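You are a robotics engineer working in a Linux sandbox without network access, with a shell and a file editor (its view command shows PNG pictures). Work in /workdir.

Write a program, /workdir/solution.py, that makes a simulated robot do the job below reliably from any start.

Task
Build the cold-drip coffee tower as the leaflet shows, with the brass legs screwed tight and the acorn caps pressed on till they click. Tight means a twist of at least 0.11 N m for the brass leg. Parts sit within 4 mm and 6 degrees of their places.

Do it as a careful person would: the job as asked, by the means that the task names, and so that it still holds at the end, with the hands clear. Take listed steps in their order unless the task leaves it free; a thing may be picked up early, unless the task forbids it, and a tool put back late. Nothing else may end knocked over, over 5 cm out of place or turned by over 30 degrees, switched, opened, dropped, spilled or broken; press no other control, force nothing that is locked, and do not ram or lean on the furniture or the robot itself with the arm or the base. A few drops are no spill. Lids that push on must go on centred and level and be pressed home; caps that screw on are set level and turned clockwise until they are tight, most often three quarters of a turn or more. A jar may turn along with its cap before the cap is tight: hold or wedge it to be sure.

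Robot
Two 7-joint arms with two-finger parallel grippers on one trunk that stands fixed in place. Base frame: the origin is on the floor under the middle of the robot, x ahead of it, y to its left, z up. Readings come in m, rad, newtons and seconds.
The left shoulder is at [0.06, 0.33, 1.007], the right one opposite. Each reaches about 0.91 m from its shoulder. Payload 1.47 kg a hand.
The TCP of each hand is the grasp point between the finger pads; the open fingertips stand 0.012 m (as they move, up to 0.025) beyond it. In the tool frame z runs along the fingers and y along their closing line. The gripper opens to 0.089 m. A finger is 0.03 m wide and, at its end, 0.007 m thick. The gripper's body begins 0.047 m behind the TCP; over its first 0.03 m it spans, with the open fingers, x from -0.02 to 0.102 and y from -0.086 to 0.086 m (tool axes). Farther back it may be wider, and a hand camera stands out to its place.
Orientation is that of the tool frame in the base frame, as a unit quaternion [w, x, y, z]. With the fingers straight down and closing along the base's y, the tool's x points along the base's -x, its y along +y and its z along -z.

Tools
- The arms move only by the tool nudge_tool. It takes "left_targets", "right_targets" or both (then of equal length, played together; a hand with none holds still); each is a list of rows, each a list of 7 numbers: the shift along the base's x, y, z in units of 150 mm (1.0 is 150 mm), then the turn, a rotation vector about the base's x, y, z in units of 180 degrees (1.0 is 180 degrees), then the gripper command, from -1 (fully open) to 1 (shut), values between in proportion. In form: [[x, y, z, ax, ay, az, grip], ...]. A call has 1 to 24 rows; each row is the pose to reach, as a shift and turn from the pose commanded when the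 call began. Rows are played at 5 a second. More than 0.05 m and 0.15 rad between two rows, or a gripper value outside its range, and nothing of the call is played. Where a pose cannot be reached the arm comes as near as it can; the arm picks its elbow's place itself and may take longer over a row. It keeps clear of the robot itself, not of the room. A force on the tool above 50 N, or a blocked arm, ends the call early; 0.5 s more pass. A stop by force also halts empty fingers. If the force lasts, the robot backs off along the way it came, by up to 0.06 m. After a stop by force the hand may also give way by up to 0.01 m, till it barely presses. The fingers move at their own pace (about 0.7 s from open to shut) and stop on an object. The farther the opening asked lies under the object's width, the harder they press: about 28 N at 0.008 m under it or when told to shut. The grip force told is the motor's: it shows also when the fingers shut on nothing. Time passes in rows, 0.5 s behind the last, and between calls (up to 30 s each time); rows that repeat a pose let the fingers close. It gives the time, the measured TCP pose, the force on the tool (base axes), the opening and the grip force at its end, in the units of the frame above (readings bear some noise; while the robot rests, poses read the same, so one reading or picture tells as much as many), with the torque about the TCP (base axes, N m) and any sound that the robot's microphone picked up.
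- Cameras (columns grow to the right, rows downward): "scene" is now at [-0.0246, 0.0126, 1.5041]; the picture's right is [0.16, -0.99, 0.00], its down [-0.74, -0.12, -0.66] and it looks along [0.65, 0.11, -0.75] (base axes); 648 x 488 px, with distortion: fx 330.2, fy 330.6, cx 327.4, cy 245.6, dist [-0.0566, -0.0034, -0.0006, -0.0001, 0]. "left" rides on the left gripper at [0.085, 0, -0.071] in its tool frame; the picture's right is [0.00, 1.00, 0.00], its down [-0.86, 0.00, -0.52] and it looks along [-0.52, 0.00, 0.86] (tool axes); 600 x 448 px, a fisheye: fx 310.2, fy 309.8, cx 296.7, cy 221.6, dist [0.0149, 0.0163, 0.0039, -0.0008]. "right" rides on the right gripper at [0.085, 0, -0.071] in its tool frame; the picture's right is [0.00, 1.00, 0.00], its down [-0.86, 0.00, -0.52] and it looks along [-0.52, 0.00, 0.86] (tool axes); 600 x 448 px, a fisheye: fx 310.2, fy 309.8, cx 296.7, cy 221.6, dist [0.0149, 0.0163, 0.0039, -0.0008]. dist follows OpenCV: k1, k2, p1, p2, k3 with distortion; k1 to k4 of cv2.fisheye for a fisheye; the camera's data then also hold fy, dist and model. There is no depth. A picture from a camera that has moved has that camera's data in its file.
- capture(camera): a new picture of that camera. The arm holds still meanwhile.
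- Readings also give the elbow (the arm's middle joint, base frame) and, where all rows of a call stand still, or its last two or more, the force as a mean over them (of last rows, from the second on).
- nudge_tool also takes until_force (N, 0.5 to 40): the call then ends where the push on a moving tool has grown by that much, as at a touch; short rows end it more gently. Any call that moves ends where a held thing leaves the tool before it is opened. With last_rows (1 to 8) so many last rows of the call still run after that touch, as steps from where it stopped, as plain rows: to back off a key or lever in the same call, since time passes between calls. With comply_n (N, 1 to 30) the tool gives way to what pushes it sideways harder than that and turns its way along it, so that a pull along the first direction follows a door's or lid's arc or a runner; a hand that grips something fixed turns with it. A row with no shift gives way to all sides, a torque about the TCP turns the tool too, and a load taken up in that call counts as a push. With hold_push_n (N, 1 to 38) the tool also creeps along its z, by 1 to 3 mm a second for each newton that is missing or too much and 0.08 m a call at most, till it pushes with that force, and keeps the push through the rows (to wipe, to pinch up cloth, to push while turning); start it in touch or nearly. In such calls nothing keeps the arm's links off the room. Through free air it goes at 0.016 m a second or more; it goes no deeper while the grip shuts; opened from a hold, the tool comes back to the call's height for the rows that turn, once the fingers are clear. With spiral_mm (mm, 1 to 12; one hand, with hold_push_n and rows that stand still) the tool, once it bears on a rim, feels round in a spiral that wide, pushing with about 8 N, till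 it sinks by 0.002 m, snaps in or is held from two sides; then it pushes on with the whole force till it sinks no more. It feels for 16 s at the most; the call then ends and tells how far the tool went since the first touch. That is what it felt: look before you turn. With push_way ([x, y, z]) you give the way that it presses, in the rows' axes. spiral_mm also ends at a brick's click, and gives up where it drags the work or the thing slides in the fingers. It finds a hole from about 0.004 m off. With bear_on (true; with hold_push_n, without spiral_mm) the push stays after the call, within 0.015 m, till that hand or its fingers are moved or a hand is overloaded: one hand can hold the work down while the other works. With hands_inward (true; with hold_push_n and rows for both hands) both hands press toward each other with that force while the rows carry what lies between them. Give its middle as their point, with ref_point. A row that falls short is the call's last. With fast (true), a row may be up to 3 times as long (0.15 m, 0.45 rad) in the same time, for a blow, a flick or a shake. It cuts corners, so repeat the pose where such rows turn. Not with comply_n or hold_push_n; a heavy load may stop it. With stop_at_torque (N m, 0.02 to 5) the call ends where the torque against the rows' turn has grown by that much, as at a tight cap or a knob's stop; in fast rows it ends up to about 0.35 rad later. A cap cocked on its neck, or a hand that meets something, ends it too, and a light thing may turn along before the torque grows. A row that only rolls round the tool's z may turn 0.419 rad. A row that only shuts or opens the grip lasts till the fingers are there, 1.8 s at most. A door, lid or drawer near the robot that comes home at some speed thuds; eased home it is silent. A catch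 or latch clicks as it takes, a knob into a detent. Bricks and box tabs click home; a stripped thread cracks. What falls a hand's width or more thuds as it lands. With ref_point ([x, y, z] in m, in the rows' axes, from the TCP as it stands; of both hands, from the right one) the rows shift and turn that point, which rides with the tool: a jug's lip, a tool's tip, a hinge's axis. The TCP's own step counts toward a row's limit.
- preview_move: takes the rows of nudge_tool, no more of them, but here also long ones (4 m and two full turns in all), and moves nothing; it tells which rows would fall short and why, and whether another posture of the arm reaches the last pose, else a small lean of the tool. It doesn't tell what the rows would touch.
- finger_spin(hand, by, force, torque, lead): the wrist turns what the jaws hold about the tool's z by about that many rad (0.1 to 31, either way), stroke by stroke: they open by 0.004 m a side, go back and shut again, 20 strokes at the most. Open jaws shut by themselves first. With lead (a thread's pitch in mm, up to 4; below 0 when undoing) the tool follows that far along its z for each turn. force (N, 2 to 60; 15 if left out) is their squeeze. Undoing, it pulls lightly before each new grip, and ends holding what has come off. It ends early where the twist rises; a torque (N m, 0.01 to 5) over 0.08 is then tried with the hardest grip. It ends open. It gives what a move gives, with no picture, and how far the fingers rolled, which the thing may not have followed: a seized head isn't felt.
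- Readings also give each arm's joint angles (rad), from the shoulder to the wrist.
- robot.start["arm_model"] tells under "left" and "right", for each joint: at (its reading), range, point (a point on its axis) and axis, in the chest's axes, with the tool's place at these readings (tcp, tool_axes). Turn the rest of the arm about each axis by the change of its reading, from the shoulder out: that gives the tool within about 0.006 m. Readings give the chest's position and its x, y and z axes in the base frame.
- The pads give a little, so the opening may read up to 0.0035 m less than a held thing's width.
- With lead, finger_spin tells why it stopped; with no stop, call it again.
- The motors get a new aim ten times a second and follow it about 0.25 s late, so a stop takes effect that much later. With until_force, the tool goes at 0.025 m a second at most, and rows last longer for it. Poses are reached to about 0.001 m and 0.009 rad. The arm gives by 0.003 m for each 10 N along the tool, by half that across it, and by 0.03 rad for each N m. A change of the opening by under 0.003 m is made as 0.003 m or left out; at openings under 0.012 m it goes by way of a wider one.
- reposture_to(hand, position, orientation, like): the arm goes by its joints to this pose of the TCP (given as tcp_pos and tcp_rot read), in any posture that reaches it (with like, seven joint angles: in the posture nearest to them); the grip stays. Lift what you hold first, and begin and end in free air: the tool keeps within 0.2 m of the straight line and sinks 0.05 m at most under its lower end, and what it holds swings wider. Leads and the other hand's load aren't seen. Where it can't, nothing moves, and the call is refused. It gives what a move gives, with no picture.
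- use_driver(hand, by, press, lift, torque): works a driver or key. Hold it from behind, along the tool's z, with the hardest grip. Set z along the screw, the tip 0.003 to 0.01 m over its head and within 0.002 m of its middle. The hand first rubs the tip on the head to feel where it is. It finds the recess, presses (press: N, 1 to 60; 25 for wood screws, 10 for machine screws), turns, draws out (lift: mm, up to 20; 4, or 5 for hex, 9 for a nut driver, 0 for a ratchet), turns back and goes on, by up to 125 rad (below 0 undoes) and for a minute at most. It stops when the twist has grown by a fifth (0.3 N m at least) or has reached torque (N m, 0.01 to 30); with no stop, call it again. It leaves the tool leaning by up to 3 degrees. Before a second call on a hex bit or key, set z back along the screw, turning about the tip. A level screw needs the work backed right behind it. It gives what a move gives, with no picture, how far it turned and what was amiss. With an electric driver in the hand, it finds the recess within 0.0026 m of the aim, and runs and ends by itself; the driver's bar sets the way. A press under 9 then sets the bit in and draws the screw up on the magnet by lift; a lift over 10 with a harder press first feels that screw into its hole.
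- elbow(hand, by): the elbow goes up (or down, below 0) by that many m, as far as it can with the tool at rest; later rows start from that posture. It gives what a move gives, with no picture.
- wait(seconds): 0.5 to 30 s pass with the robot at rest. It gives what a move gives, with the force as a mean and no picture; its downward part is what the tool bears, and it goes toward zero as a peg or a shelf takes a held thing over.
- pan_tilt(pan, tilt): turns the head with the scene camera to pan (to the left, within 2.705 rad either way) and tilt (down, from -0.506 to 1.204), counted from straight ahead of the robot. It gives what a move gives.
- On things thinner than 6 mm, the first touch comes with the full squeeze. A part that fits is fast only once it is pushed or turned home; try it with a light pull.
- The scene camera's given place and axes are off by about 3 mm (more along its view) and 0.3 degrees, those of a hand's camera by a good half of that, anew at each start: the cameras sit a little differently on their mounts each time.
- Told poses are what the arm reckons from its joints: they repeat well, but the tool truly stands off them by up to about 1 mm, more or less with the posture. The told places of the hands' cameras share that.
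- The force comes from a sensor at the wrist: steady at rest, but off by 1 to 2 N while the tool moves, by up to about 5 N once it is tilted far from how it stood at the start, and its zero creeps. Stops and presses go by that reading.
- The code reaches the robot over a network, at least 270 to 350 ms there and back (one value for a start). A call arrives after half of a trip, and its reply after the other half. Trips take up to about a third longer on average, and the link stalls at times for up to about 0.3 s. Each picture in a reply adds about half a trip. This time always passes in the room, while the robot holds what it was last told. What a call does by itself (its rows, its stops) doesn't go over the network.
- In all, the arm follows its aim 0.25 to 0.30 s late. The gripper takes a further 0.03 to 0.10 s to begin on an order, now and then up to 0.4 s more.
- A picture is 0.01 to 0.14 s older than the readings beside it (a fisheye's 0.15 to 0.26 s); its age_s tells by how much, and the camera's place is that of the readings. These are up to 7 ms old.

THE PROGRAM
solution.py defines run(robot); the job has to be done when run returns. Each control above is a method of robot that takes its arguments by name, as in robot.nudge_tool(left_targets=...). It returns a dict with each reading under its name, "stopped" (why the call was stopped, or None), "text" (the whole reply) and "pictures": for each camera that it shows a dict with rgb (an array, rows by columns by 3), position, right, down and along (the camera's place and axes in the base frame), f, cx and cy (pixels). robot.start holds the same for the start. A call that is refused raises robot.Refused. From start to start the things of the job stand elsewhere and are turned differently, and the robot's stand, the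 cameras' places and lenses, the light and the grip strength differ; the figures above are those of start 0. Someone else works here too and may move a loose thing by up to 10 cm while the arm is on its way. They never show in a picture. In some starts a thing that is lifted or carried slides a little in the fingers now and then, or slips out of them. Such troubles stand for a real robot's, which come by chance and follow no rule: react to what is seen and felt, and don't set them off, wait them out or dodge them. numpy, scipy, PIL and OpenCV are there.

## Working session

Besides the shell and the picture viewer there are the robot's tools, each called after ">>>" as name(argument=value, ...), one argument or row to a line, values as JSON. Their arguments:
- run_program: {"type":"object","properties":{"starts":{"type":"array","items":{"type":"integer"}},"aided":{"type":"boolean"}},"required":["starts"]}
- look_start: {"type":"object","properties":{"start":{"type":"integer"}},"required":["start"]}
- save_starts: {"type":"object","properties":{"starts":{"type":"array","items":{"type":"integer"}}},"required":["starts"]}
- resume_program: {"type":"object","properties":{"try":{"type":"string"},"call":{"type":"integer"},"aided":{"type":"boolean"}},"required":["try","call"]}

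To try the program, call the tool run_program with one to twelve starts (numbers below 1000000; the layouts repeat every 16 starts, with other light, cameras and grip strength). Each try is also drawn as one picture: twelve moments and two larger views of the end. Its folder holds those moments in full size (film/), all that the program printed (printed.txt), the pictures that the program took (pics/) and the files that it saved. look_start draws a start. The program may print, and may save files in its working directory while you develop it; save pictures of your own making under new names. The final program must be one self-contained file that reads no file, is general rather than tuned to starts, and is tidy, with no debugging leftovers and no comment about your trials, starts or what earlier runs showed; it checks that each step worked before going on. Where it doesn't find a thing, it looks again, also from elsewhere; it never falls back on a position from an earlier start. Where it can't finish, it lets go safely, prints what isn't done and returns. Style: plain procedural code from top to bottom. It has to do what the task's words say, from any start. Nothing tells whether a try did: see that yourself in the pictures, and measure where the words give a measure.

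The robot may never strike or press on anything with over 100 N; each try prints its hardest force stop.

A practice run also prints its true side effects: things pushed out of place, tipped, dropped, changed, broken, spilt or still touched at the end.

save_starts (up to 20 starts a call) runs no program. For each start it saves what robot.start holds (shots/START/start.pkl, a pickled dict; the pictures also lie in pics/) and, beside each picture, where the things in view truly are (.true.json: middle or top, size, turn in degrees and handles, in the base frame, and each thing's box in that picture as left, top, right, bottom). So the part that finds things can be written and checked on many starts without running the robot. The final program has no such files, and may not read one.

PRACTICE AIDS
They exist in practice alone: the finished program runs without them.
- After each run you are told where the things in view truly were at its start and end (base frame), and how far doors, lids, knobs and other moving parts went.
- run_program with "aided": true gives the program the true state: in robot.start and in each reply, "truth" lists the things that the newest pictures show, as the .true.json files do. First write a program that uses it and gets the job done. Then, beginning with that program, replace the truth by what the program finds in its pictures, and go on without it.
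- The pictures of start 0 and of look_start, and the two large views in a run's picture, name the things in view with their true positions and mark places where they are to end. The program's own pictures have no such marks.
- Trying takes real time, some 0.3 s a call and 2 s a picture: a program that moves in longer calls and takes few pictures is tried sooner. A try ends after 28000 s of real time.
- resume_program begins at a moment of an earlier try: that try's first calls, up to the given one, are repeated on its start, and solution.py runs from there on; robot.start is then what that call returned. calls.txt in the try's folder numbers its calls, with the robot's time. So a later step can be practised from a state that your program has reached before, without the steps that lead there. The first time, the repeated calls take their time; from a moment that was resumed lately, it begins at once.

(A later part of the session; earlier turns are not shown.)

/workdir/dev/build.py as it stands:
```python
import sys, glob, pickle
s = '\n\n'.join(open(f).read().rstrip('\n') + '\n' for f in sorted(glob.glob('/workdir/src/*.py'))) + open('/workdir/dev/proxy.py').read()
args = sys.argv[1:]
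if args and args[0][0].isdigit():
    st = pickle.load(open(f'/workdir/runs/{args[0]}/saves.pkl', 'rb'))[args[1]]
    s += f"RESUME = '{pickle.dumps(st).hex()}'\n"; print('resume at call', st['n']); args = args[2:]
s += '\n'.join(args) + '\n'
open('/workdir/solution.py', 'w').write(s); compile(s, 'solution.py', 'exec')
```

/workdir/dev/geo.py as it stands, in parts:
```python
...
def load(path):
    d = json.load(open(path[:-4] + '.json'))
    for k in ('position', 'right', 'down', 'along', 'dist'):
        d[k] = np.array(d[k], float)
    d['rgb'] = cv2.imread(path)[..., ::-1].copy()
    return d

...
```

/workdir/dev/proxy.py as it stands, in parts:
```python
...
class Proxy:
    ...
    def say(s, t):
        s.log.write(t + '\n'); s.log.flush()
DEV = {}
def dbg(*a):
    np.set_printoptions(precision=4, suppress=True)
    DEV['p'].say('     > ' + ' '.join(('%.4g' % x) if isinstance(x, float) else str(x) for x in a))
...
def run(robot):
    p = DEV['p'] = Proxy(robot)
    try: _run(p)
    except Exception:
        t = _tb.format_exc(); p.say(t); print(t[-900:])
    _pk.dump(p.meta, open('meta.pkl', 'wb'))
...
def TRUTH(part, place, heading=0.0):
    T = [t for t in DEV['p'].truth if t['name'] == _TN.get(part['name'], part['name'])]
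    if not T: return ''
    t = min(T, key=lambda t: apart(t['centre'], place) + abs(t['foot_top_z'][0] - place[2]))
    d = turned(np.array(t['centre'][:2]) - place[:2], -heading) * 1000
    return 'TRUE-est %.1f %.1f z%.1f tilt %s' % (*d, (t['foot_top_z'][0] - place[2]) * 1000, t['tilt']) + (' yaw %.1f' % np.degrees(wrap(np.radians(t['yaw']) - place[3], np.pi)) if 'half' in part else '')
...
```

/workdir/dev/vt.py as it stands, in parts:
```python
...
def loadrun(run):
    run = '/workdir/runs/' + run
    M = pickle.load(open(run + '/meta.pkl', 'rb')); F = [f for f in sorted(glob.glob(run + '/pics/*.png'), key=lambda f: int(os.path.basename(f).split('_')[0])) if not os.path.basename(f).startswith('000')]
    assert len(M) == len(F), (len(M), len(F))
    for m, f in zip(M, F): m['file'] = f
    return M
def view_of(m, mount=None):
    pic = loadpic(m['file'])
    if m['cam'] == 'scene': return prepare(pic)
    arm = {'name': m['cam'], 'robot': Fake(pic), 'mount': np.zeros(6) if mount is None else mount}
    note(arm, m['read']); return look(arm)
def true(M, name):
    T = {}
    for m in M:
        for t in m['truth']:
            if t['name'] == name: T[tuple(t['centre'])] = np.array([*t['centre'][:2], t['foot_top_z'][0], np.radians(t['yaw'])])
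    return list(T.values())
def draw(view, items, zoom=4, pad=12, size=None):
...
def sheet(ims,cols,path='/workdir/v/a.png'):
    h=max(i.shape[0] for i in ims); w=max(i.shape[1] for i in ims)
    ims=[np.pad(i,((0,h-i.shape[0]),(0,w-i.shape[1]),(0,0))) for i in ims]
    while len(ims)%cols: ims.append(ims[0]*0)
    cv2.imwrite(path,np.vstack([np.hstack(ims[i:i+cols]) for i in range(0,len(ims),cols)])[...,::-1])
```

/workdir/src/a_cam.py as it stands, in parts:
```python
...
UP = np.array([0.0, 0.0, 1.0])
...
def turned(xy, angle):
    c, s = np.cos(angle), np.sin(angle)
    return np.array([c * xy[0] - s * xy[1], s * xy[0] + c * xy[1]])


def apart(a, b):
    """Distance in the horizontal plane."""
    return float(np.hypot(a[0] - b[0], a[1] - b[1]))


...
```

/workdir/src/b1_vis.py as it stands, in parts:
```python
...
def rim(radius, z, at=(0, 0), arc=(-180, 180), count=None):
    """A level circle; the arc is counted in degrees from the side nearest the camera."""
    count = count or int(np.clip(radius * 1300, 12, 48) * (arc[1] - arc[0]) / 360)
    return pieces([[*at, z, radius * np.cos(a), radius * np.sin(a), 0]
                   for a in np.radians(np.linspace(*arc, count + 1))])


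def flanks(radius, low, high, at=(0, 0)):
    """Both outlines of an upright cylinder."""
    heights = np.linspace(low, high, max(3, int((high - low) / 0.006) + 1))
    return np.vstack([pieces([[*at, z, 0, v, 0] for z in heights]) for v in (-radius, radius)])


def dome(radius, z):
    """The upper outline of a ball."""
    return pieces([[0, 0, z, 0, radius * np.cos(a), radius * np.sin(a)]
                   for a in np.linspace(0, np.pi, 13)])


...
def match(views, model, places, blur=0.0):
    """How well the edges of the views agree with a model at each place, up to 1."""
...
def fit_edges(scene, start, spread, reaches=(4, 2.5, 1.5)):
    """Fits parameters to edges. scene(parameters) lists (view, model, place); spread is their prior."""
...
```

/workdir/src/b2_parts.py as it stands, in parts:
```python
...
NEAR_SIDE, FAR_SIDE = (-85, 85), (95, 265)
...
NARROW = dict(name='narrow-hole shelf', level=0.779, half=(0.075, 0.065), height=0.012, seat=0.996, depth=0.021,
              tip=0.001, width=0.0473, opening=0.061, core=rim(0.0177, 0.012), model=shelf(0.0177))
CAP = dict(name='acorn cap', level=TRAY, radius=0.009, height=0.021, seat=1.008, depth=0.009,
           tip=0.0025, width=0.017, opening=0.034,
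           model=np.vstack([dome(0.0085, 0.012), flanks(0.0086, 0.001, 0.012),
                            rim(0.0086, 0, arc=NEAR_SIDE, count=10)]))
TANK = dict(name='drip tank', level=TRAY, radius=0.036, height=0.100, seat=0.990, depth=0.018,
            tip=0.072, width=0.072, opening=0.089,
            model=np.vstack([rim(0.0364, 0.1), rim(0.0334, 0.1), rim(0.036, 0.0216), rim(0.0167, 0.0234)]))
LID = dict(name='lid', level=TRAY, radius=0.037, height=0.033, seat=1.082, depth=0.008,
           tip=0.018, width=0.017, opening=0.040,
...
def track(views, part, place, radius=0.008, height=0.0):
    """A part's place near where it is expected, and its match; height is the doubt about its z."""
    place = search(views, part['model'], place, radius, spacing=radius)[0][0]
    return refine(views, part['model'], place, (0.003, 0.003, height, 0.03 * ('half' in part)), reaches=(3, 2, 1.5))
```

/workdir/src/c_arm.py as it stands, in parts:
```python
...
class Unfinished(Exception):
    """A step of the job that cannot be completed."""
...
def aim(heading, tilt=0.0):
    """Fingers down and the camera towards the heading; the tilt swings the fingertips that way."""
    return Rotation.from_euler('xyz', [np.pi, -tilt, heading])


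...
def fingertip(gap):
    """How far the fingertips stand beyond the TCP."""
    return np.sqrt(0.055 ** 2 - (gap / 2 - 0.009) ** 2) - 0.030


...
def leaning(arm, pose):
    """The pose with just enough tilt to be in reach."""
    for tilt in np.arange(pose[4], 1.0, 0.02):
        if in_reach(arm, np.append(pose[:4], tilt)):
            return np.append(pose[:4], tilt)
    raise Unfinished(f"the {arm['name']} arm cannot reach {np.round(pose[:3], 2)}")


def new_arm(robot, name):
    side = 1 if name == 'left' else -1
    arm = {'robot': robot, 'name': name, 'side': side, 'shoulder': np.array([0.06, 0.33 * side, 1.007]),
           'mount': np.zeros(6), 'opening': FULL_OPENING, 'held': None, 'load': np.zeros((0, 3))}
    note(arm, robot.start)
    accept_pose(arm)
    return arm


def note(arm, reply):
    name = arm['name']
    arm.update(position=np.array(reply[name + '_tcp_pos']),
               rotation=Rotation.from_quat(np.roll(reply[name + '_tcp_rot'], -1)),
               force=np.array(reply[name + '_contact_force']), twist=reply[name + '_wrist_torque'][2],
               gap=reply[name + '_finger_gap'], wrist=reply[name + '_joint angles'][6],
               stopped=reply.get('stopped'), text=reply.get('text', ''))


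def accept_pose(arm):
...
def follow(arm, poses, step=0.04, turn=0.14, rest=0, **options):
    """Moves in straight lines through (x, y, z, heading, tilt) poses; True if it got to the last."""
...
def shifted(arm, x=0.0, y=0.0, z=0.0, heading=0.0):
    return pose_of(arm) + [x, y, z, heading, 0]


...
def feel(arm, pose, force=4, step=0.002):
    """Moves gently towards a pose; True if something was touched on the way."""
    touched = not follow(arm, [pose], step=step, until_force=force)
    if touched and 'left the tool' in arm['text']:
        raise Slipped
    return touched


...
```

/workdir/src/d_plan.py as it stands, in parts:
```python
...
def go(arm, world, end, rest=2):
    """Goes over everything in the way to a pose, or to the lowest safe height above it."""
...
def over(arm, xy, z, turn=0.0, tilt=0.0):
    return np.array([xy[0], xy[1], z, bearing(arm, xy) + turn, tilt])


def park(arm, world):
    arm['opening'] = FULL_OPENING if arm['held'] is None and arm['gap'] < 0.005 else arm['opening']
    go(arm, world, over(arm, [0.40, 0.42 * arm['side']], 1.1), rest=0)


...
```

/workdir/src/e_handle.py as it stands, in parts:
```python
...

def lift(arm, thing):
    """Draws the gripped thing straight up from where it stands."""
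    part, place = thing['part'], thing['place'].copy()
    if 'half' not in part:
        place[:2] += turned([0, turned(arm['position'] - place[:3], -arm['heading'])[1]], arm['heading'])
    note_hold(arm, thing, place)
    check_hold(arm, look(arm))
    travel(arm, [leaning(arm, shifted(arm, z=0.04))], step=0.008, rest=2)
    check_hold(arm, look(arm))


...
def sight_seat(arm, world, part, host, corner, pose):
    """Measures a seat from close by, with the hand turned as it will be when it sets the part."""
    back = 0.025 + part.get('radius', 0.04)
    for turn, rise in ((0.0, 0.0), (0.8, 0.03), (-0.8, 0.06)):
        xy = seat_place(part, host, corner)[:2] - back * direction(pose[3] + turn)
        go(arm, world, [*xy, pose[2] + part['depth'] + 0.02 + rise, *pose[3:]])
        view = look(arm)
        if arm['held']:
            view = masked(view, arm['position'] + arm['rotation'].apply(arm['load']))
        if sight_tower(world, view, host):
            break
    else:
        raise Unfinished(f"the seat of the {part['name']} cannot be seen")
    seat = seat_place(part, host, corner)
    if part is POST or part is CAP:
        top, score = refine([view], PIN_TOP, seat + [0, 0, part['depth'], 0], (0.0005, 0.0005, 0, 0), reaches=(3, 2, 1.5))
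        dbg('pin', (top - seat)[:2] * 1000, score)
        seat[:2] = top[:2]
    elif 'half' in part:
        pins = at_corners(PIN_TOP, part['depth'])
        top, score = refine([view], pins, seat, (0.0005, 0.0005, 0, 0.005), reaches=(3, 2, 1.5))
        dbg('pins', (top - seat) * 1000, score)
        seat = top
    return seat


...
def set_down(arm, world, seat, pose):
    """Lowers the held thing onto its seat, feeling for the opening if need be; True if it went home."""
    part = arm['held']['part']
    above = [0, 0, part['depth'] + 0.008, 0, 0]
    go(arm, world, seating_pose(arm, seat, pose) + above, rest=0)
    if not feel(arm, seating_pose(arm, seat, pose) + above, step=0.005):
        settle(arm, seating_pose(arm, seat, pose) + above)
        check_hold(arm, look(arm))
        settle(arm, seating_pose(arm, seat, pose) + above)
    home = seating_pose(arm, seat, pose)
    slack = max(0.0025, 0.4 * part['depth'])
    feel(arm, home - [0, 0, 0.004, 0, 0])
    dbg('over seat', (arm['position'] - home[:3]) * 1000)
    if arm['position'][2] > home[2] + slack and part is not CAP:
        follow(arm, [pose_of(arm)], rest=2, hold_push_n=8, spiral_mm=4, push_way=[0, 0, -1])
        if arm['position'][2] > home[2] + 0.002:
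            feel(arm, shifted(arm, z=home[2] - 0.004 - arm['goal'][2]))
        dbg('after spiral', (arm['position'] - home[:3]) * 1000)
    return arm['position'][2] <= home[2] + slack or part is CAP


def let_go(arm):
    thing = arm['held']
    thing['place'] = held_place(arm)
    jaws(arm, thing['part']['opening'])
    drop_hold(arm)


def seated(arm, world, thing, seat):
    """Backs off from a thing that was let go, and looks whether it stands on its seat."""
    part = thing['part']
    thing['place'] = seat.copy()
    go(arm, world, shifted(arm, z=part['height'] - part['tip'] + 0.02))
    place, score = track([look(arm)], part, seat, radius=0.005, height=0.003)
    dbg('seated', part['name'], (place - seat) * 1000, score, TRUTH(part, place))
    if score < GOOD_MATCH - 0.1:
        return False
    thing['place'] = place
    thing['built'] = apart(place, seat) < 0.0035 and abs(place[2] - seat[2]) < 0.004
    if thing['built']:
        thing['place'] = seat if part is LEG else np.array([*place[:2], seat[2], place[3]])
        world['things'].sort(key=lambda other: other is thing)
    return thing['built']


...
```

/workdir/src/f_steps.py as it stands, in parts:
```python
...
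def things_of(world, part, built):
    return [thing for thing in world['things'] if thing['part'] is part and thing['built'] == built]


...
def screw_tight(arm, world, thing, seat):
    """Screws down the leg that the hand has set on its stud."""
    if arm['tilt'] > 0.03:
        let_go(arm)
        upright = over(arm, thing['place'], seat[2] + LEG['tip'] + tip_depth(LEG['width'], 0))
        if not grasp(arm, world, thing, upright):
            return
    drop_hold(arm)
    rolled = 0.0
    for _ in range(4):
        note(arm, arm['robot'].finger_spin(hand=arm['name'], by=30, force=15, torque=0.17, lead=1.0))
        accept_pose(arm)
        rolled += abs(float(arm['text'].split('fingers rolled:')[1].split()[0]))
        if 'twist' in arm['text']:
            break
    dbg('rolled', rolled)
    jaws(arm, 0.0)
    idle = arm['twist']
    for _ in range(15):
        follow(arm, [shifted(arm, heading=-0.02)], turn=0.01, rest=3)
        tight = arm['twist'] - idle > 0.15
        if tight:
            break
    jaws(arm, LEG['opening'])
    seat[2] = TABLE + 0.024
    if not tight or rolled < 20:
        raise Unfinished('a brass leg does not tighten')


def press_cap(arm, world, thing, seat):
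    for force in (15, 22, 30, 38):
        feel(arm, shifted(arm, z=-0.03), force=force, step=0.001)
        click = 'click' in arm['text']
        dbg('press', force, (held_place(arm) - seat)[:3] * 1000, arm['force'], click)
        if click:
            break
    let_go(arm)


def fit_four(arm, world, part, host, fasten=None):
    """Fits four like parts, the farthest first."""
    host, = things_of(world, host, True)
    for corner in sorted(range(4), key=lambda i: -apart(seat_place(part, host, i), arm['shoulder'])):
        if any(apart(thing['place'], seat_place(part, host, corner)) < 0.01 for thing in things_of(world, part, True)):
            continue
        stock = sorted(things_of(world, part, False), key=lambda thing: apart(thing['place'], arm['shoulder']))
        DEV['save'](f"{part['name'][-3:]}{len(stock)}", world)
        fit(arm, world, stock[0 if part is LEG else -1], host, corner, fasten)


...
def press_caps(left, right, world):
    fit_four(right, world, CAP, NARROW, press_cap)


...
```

View /workdir/v/a.png

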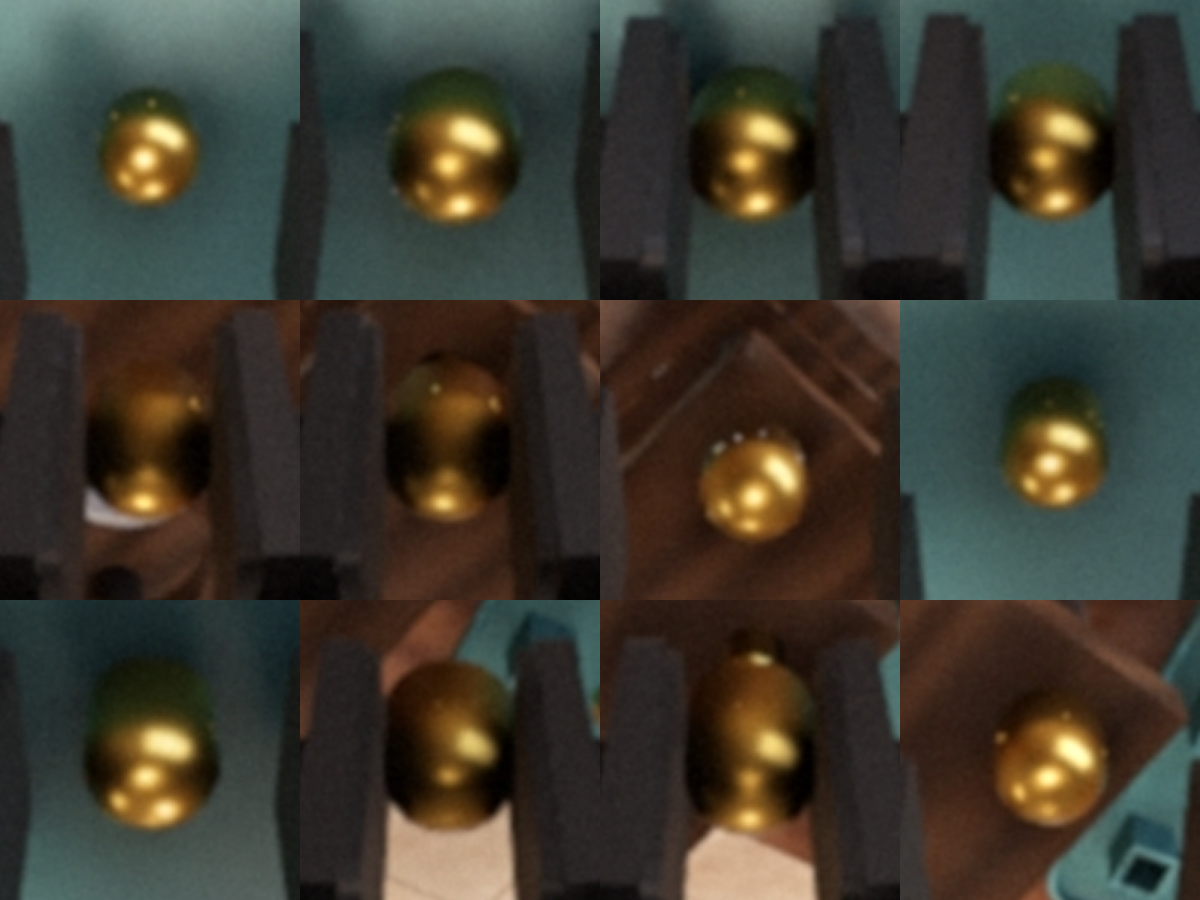

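```bash
cd /workdir; python3 - <<'E'
import json,glob
seen=set()
for f in glob.glob('shots/*/pics/*.true.json')+glob.glob('runs/*/pics/*.true.json'):
    d=json.load(open(f))
    T=d if isinstance(d,list) else d.get('things',d)
    for t in T:
        if isinstance(t,dict) and t['name'] not in seen:
            seen.add(t['name']); print({k:v for k,v in t.items() if k not in('box',)})
E
```

```text
{'name': 'coffee tower base', 'centre': [0.658, 0.083, 0.77], 'size': [0.17, 0.15, 0.031], 'yaw': -6.0, 'tilt': 0, 'foot_top_z': [0.755, 0.786]}
{'name': 'wide-hole shelf', 'centre': [0.531, 0.413, 0.785], 'size': [0.15, 0.13, 0.012], 'yaw': -87.0, 'tilt': 0, 'foot_top_z': [0.779, 0.791]}
{'name': 'narrow-hole shelf', 'centre': [0.695, 0.422, 0.785], 'size': [0.15, 0.13, 0.012], 'yaw': -87.0, 'tilt': 0, 'foot_top_z': [0.779, 0.791]}
{'name': 'black post', 'centre': [0.479, -0.117, 0.819], 'size': [0.018, 0.018, 0.116], 'yaw': -83.0, 'tilt': 0, 'foot_top_z': [0.761, 0.877]}
{'name': 'cold brew carafe', 'centre': [0.506, -0.293, 0.801], 'size': [0.072, 0.07, 0.08], 'yaw': -83.0, 'tilt': 0, 'foot_top_z': [0.761, 0.841]}
{'name': 'grounds cup', 'centre': [0.617, -0.29, 0.795], 'size': [0.064, 0.062, 0.068], 'yaw': -83.0, 'tilt': 0, 'foot_top_z': [0.761, 0.829]}
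{'name': 'stem filter', 'centre': [0.552, -0.211, 0.802], 'size': [0.035, 0.035, 0.082], 'yaw': -83.0, 'tilt': 0, 'foot_top_z': [0.761, 0.843]}
{'name': 'drip tank', 'centre': [0.734, -0.262, 0.811], 'size': [0.072, 0.07, 0.1], 'yaw': -83.0, 'tilt': 0, 'foot_top_z': [0.761, 0.861]}
{'name': 'drip tank lid', 'centre': [0.685, -0.166, 0.777], 'size': [0.074, 0.074, 0.033], 'yaw': -83.0, 'tilt': 0, 'foot_top_z': [0.761, 0.794]}
{'name': 'brass leg', 'centre': [0.501, 0.275, 0.832], 'size': [0.018, 0.018, 0.142], 'yaw': -87.0, 'tilt': 0, 'foot_top_z': [0.761, 0.903]}
```

```bash
cd /workdir; cat > /tmp/t.py <<'E'
exec(open('/workdir/dev/vt.py').read())
M=loadrun('017_start3'); S=pickle.load(open('/workdir/runs/017_start3/saves.pkl','rb'))['cap4']; mount=S['arms'][1]['mount']
def cm(r,zc,rd): return np.vstack([dome(rd,zc),flanks(r,0.001,0.010),rim(r,0,arc=NEAR_SIDE,count=10)])
ims=[]
for idx,xy in (((0,1),(0.6213,-0.2309)),((7,8),(0.5936,-0.1888))):
    V=[view_of(M[i],mount) for i in idx]
    p0=track(V,CAP,np.array([*xy,.761,0]))[0]
    r=fit_edges(lambda p:[(v,cm(*p[2:]),np.array([p[0],p[1],.761,0])) for v in V],[*p0[:2],0.0086,0.012,0.0085],[.002,.002,.002,.004,.002],reaches=(5,3,2,1.5))
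    print(p0,r*1000,match(V,cm(*r[2:]),np.array([*r[:2],.761,0])),match(V,CAP['model'],p0))
    for v in V: ims.append(draw(v,[(CAP['model'],p0),(cm(*r[2:]),np.array([*r[:2],.761,0]))],size=300))
sheet(ims,4)
E
python3 /tmp/t.py
```

```text
[ 0.6211 -0.2308  0.761   0.    ] [ 621.4815 -230.687     8.2837   10.9782    8.9995] [0.7168] [0.7157]
[ 0.5942 -0.189   0.761   0.    ] [ 594.45   -188.9885    8.4737   11.9093    8.8473] [0.7351] [0.7318]
```

View /workdir/v/a.png

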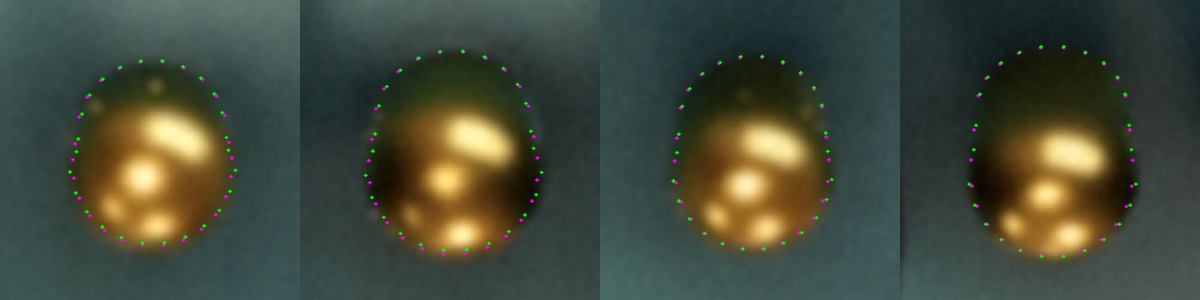

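```bash
cd /workdir; python3 - <<'E'
p='src/f_steps.py'; s=open(p).read()
a=s.index("def press_cap"); b=s.index("def fit_four")
s=s[:a]+'''def press_home(arm, world, cap):
    """Pushes a cap straight down with the shut fingertips, ever harder, until it clicks."""
    arm['opening'] = 0.0
    top = cap['place'][2] + CAP['height']
    pose = leaning(arm, over(arm, cap['place'], top + fingertip(0) + 0.02))
    pose[:3] = [*cap['place'][:2], top] + 0.02 * UP - aim(*pose[3:]).apply(fingertip(0) * UP)
    go(arm, world, pose)
    arm['heard'], idle = '', arm['force']
    feel(arm, pose - [0, 0, 0.026, 0, 0])
    dbg('cap touch', (arm['position'] - pose[:3]) * 1000 + [0, 0, 20])
    for _ in range(14):
        push = arm['force'] - idle
        if 'snap' in arm['heard'] or push[2] > 37:
            break
        if not follow(arm, [shifted(arm, *(0.0005 * push[:2]), -0.0035)], step=0.002, rest=1):
            break
    cap['clicked'] = 'snap' in arm['heard']
    follow(arm, [pose], step=0.01)


'''+s[b:]
s=s.replace('''    fit_four(right, world, CAP, NARROW, press_cap)
''','''    fit_four(right, world, CAP, NARROW)
    DEV['save']('press', world)
    for arm, other in ((right, left), (left, right)):
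        for cap in things_of(world, CAP, True):
            if not cap.get('clicked') and apart(cap['place'], arm['shoulder']) <= apart(cap['place'], other['shoulder']):
                press_home(arm, world, cap)
        park(arm, world)
''')
open(p,'w').write(s)
p='src/c_arm.py'; s=open(p).read()
s=s.replace("'load': np.zeros((0, 3))}\n    note","'load': np.zeros((0, 3)),\n           'heard': ''}\n    note")
s=s.replace('''text=reply.get('text', ''))
''','''text=reply.get('text', ''))
    arm['heard'] += ''.join(line for line in arm['text'].splitlines() if line.startswith('heard'))
''')
open(p,'w').write(s)
p='src/e_handle.py'; s=open(p).read()
s=s.replace(" and part is not CAP:",":").replace(" or part is CAP\n\n\ndef let_go","\n\n\ndef let_go")
s=s.replace("radius=0.005, height=0.003)","radius=0.005)").replace(" and abs(place[2] - seat[2]) < 0.004","")
s=s.replace('''            lift(arm, thing)
''','''            lift(arm, thing)
            arm['heard'] = ''
''')
s=s.replace('''            else:
                let_go(arm)
''','''            else:
                let_go(arm)
            thing['clicked'] = 'snap' in arm['heard']
''')
open(p,'w').write(s)
E
python3 dev/build.py 016_start3 cap4
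```

```text
resume at call 371
```

>>> resume_program(
  try="016_start3",
  call=371,
  aided=true,
)

```text
start 3: the program ran to its end; ended at 1469 s after 233 calls; force stops 0; side effects: none; picture: runs/018_start3/film.png
truly, at the start (base frame, m): coffee tower base middle [0.658, 0.083, 0.77], turned -6.0 degrees; wide-hole shelf middle [0.531, 0.413, 0.785], turned -87.0 degrees; narrow-hole shelf middle [0.695, 0.422, 0.785], turned -87.0 degrees; black post middle [0.479, -0.117, 0.819], turned -83.0 degrees; black post middle [0.559, -0.108, 0.819], turned -83.0 degrees; black post middle [0.638, -0.098, 0.819], turned -83.0 degrees; black post middle [0.718, -0.088, 0.819], turned -83.0 degrees; cold brew carafe middle [0.506, -0.293, 0.801], turned -83.0 degrees; grounds cup middle [0.617, -0.29, 0.795], turned -83.0 degrees; stem filter middle [0.552, -0.211, 0.802], turned -83.0 degrees; drip tank middle [0.734, -0.262, 0.811], turned -83.0 degrees; drip tank lid middle [0.685, -0.166, 0.777], turned -83.0 degrees; brass leg middle [0.501, 0.275, 0.832], turned -87.0 degrees; brass leg middle [0.58, 0.28, 0.832], turned -87.0 degrees; brass leg middle [0.66, 0.284, 0.832], turned -87.0 degrees; brass leg middle [0.74, 0.289, 0.832], turned -87.0 degrees
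truly, at the end (base frame, m): coffee tower base middle [0.558, 0.074, 0.77], turned -5.0 degrees; wide-hole shelf middle [0.558, 0.074, 0.895], turned 175.0 degrees; narrow-hole shelf middle [0.558, 0.073, 1.002], turned 176.0 degrees; black post middle [0.497, 0.031, 0.959], turned -70.0 degrees; black post middle [0.504, 0.126, 0.959], turned -62.0 degrees; black post middle [0.612, 0.021, 0.959], turned -61.0 degrees; black post middle [0.62, 0.117, 0.959], turned -65.0 degrees; cold brew carafe middle [0.558, 0.074, 0.819], turned -95.0 degrees; grounds cup middle [0.558, 0.074, 0.913], turned -48.0 degrees; stem filter middle [0.559, 0.075, 0.924], turned -58.0 degrees; drip tank middle [0.56, 0.074, 1.034], turned -49.0 degrees; drip tank lid middle [0.56, 0.073, 1.093], turned -64.0 degrees; brass leg middle [0.497, 0.031, 0.85], turned -112.0 degrees; brass leg middle [0.504, 0.126, 0.85], turned -104.0 degrees; acorn cap middle [0.497, 0.031, 1.018], turned -117.0 degrees; acorn cap middle [0.504, 0.126, 1.018], turned -69.0 degrees
Traceback (most recent call last):
  File "solution.py", line 1175, in run
    try: _run(p)
         ~~~~^^^
  File "solution.py", line 1140, in run
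    step(left, right, world)
    ~~~~^^^^^^^^^^^^^^^^^^^^
  File "solution.py", line 1125, in set_lid
    fit_one(right, world, LID, TANK)
    ~~~~~~~^^^^^^^^^^^^^^^^^^^^^^^^^
  File "solution.py", line 1074, in fit_one
    fit(arm, world, things_of(world, part, False)[0], things_of(world, host, True)[0])
    ~~~^^^^^^^^^^^^^^^^^^^^^^^^^^^^^^^^^^^^^^^^^^^^^^^^^^^^^^^^^^^^^^^^^^^^^^^^^^^^^^^
  File "solution.py", line 914, in fit
    raise Unfinished(f"the {part['name']} could not be fitted")
<run_path>.Unfinished: the lid could not be fitted
```

```bash
cd /workdir; grep -E "^ +>|spiral|heard" runs/018_start3/log.txt | grep -v -E "sighted|hold acorn" | cut -c1-200 | tail -90 | head -75
```

```text
     > ===== press_caps call 371
     > ===== cap4 call 371
     > plan acorn cap 1.794 take [ 0.6213 -0.2309  0.7921  0.3747  0.35  ] put [0.6198 0.1167 1.0391 0.6735 0.35  ] turns 0.2 0
     > tower narrow-hole shelf [-1.3714  0.6095  0.      1.9725] 0.5252 TRUE-est 2.3 0.8 z0.0 tilt 0 yaw -0.4
     > pin [ 0.1113 -0.4694] 0.8095
     > over seat [0.8102 0.0122 1.7   ]
     > seated acorn cap [-0.9137 -0.6747  0.      0.    ] 0.6268 TRUE-est -99.5 -277.3 z-247.0 tilt 0
     > ===== cap3 call 393
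     > plan acorn cap 1.439 take [ 0.5936 -0.1888  0.7899  0.2587  0.1   ] put [0.6106 0.0217 1.0369 0.5685 0.1   ] turns 0 0
     > tower narrow-hole shelf [-0.0915 -0.2269  0.     -0.4964] 0.5542 TRUE-est 1.4 -0.0 z0.0 tilt 0 yaw -0.4
     > pin [-0.1456 -0.7749] 0.4938
     > over seat [-0.2481  0.5812  1.6   ]
     > seated acorn cap [-1.7187 -0.8478  0.      0.    ] 0.5514 
     > ===== cap2 call 415
     > plan acorn cap 1.613 take [ 0.5153 -0.1611  0.7892  0.5552  0.05  ] put [0.5026 0.1265 1.0362 0.8009 0.05  ] turns 0.2 0
     > tower narrow-hole shelf [ 0.232  -0.4381  0.     -0.8261] 0.5354 TRUE-est 1.2 0.4 z0.0 tilt 0 yaw -0.3
     > pin [-1.0309 -0.3977] 0.6243
     > over seat [0.6599 0.2886 1.4   ]
     > seated acorn cap [-1.5235 -0.3574  0.      0.    ] 0.486 TRUE-est -30.3 -292.4 z-247.0 tilt 0
     > ===== cap1 call 437
     > plan acorn cap 2.015 take [ 0.4674 -0.1672  0.7885  1.1801  0.    ] put [0.4951 0.0305 1.0355 0.6919 0.    ] turns 0.8 0
     > tower narrow-hole shelf [-0.0447  0.3217  0.     -7.4669] 0.3939 TRUE-est 1.3 0.1 z0.0 tilt 0 yaw 0.1
     > tower narrow-hole shelf [-0.1456  0.7253  0.     -7.5606] 0.473 TRUE-est 1.4 -0.3 z0.0 tilt 0 yaw 0.1
     > pin [-0.3387 -1.0757] 0.612
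     > over seat [ 0.3343 -0.0581  1.4   ]
     > seated acorn cap [-0.3678  0.2562  0.      0.    ] 0.4903 TRUE-est 3.1 0.2 z2.0 tilt 0
     > ===== press call 461
     > cap touch [ 0.6183 -0.8031 -0.0586]
 468 1232.9 l 618.8 114.5 1052.0 F[-1.9, -0.4, 17.0] Tz0.0 gap0.0 J6,7 [1.5, 0.1]   ['heard: snap']
     > cap touch [-0.5156  0.1071  0.0608]
 477 1249.5 l 607.0 20.8 1051.6 F[-2.2, 0.1, 23.4] Tz0.0 gap0.0 J6,7 [1.4, 0.1]   ['heard: snap']
     > cap touch [ 0.8043 -0.2432  0.0414]
 483 1262.2 l 501.6 125.9 1051.8 F[-1.1, 0.1, 13.8] Tz0.0 gap0.0 J6,7 [1.3, 0.0]   ['heard: snap']
     > cap touch [-0.0929  0.0584 -0.0586]
 490 1275.7 l 494.3 30.3 1051.8 F[-1.1, 0.3, 17.6] Tz0.0 gap0.0 J6,7 [1.4, 0.0]   ['heard: snap']
     > ===== set_tank call 492
     > plan drip tank 0.15 take [ 0.7326 -0.2624  0.853   0.1002  0.15  ] put [0.5566 0.0743 1.082  0.6833 0.15  ] turns 0 0
     > hold drip tank [ 0.6155 -0.4507] [2.1893 0.    ] 0.6754 TRUE-est 1.8 -0.8 z0.0 tilt 0
     > hold drip tank [ 0.4047 -0.3338] [2.1198 0.    ] 0.6971 TRUE-est 1.7 -0.7 z0.0 tilt 0
     > tower narrow-hole shelf [ 1.2599  0.056   0.     13.3321] 0.6305 TRUE-est 0.1 -0.4 z0.0 tilt 0 yaw -0.7
     > hold drip tank [0.5771 0.0664] [2.9633 0.    ] 0.7349 TRUE-est 1.9 -1.2 z0.3 tilt 0
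     > over seat [ 0.4182 -0.0363 -4.2   ]
     > seated drip tank [0.6172 3.1293 0.     0.    ] 0.4622 TRUE-est 1.5 -2.5 z-6.0 tilt 0
     > ===== set_lid call 514
     > plan lid 0.3055 take [ 0.6828 -0.1666  0.8069  0.2566  0.25  ] put [0.5585 0.0775 1.1279 0.6853 0.25  ] turns 0 0
     > hold lid [0.092  0.0252] [0.3815 0.    ] 0.7482 TRUE-est 2.2 -0.4 z0.0 tilt 0
     > hold lid [ 0.3079 -0.2902] [-1.1131  0.    ] 0.7238 TRUE-est 2.7 -0.1 z-0.3 tilt 0
     > tower drip tank [-1.8627 -2.137   0.      0.    ] 0.4048 TRUE-est 3.3 -0.3 z-6.0 tilt 0
     > tower drip tank [ 2.1223 -4.4623  0.      0.    ] 0.4833 TRUE-est -0.6 2.0 z-6.0 tilt 0
     > hold lid [0.387  0.4449] [0.1574 0.    ] 0.7131 TRUE-est 1.9 -0.9 z0.0 tilt 0
     > over seat [-0.6061 -0.4543 -4.    ]
     > seated lid [4.3544 2.9402 0.     0.    ] 0.4688 TRUE-est -4.0 -2.0 z-6.0 tilt 0
     > hunt lid [(array([0.5588, 0.0749, 1.082 , 0.    ]), 0.5629176313516784)]
     > hunt lid [(array([0.5589, 0.0751, 1.082 , 0.    ]), 0.5332620538373024)]
     > plan lid 0.4129 take [0.5589 0.0751 1.1283 0.682  0.3   ] put [0.5606 0.073  1.1283 0.6778 0.3   ] turns 0 0
     > hunt lid [(array([0.5588, 0.0748, 1.082 , 0.    ]), 0.5575761545933504)]
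     > hunt lid [(array([0.5587, 0.0749, 1.082 , 0.    ]), 0.5311835134593933)]
     > plan lid 0.4129 take [0.5587 0.0749 1.1283 0.6819 0.3   ] put [0.5606 0.073  1.1283 0.6778 0.3   ] turns 0 0
     > hunt lid [(array([0.5587, 0.0747, 1.082 , 0.    ]), 0.5290898532436923)]
     > hunt lid [(array([0.5585, 0.0753, 1.082 , 0.    ]), 0.5402719762979001)]
     > plan lid 0.4129 take [0.5585 0.0753 1.1283 0.6827 0.3   ] put [0.5606 0.073  1.1283 0.6778 0.3   ] turns 0 0
     > hunt lid [(array([0.5589, 0.0749, 1.082 , 0.    ]), 0.5481684497732671)]
     > hunt lid [(array([0.5585, 0.0755, 1.082 , 0.    ]), 0.5473985100197997)]
     > plan lid 0.4129 take [0.5585 0.0755 1.1283 0.6828 0.3   ] put [0.5606 0.073  1.1283 0.6778 0.3   ] turns 0 0
     > hold lid [-3.5093  0.34  ] [-5.5168  0.    ] 0.6856 TRUE-est -1.4 -0.4 z-6.0 tilt 0
     > hold lid [-3.9032  0.1885] [-5.6822  0.    ] 0.7212 TRUE-est -2.2 -0.8 z-5.7 tilt 0
     > tower drip tank [-5.5379  1.7392  0.      0.    ] 0.3895 TRUE-est 3.9 1.2 z-6.0 tilt 0
     > tower drip tank [-0.9041  0.8004  0.      0.    ] 0.4623 TRUE-est -0.7 2.2 z-6.0 tilt 0
     > hold lid [-3.4888  0.0739] [-5.784  0.   ] 0.771 TRUE-est -2.1 -1.1 z-6.4 tilt 1
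     > over seat [0.1926 0.0064 7.4   ]
 597 1458.8 r 561.0 74.0 1126.9 F[-0.2, 0.4, 1.5] Tz0.04 gap17.2 J6,7 [1.3, 0.1] {'hold_push_n': 8, 'spiral_mm': 4} row 3 (right hand): it sank and bears again, or is held from two sides ['the right t
     > after spiral [ 1.7926  0.6064 -1.4   ]
     > seated lid [0.3772 3.6394 0.     0.    ] 0.4859 TRUE-est -0.1 -4.5 z-6.0 tilt 0
     > hunt lid [(array([0.5585, 0.0734, 1.082 , 0.    ]), 0.5421842116619675)]
     > hunt lid [(array([0.5581, 0.074 , 1.082 , 0.    ]), 0.5194792119048847)]
```

```bash
cd /workdir; python3 - <<'E'
p='src/b2_parts.py'; s=open(p).read()
s=s.replace("seat=0.990, depth=0.018","seat=0.984, depth=0.024").replace("seat=1.082, depth=0.008","seat=1.076, depth=0.008")
open(p,'w').write(s)
p='src/f_steps.py'; s=open(p).read()
s=s.replace('''        park(arm, world)


def set_tank''','''        park(arm, world)
    if not all(cap['clicked'] for cap in things_of(world, CAP, True)):
        raise Unfinished('an acorn cap does not click')


def set_tank''')
open(p,'w').write(s)
p='dev/proxy.py'; s=open(p).read()
s=s.replace("p.say(t); print(t[-900:])","p.say(t); print(t.splitlines()[-1])")
s=s.replace("    d = turned(np.array(t['centre']","    if apart(t['centre'], place) > 0.15: return ''\n    d = turned(np.array(t['centre']")
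open(p,'w').write(s)
E
python3 dev/build.py; nproc
```

```text
2
```

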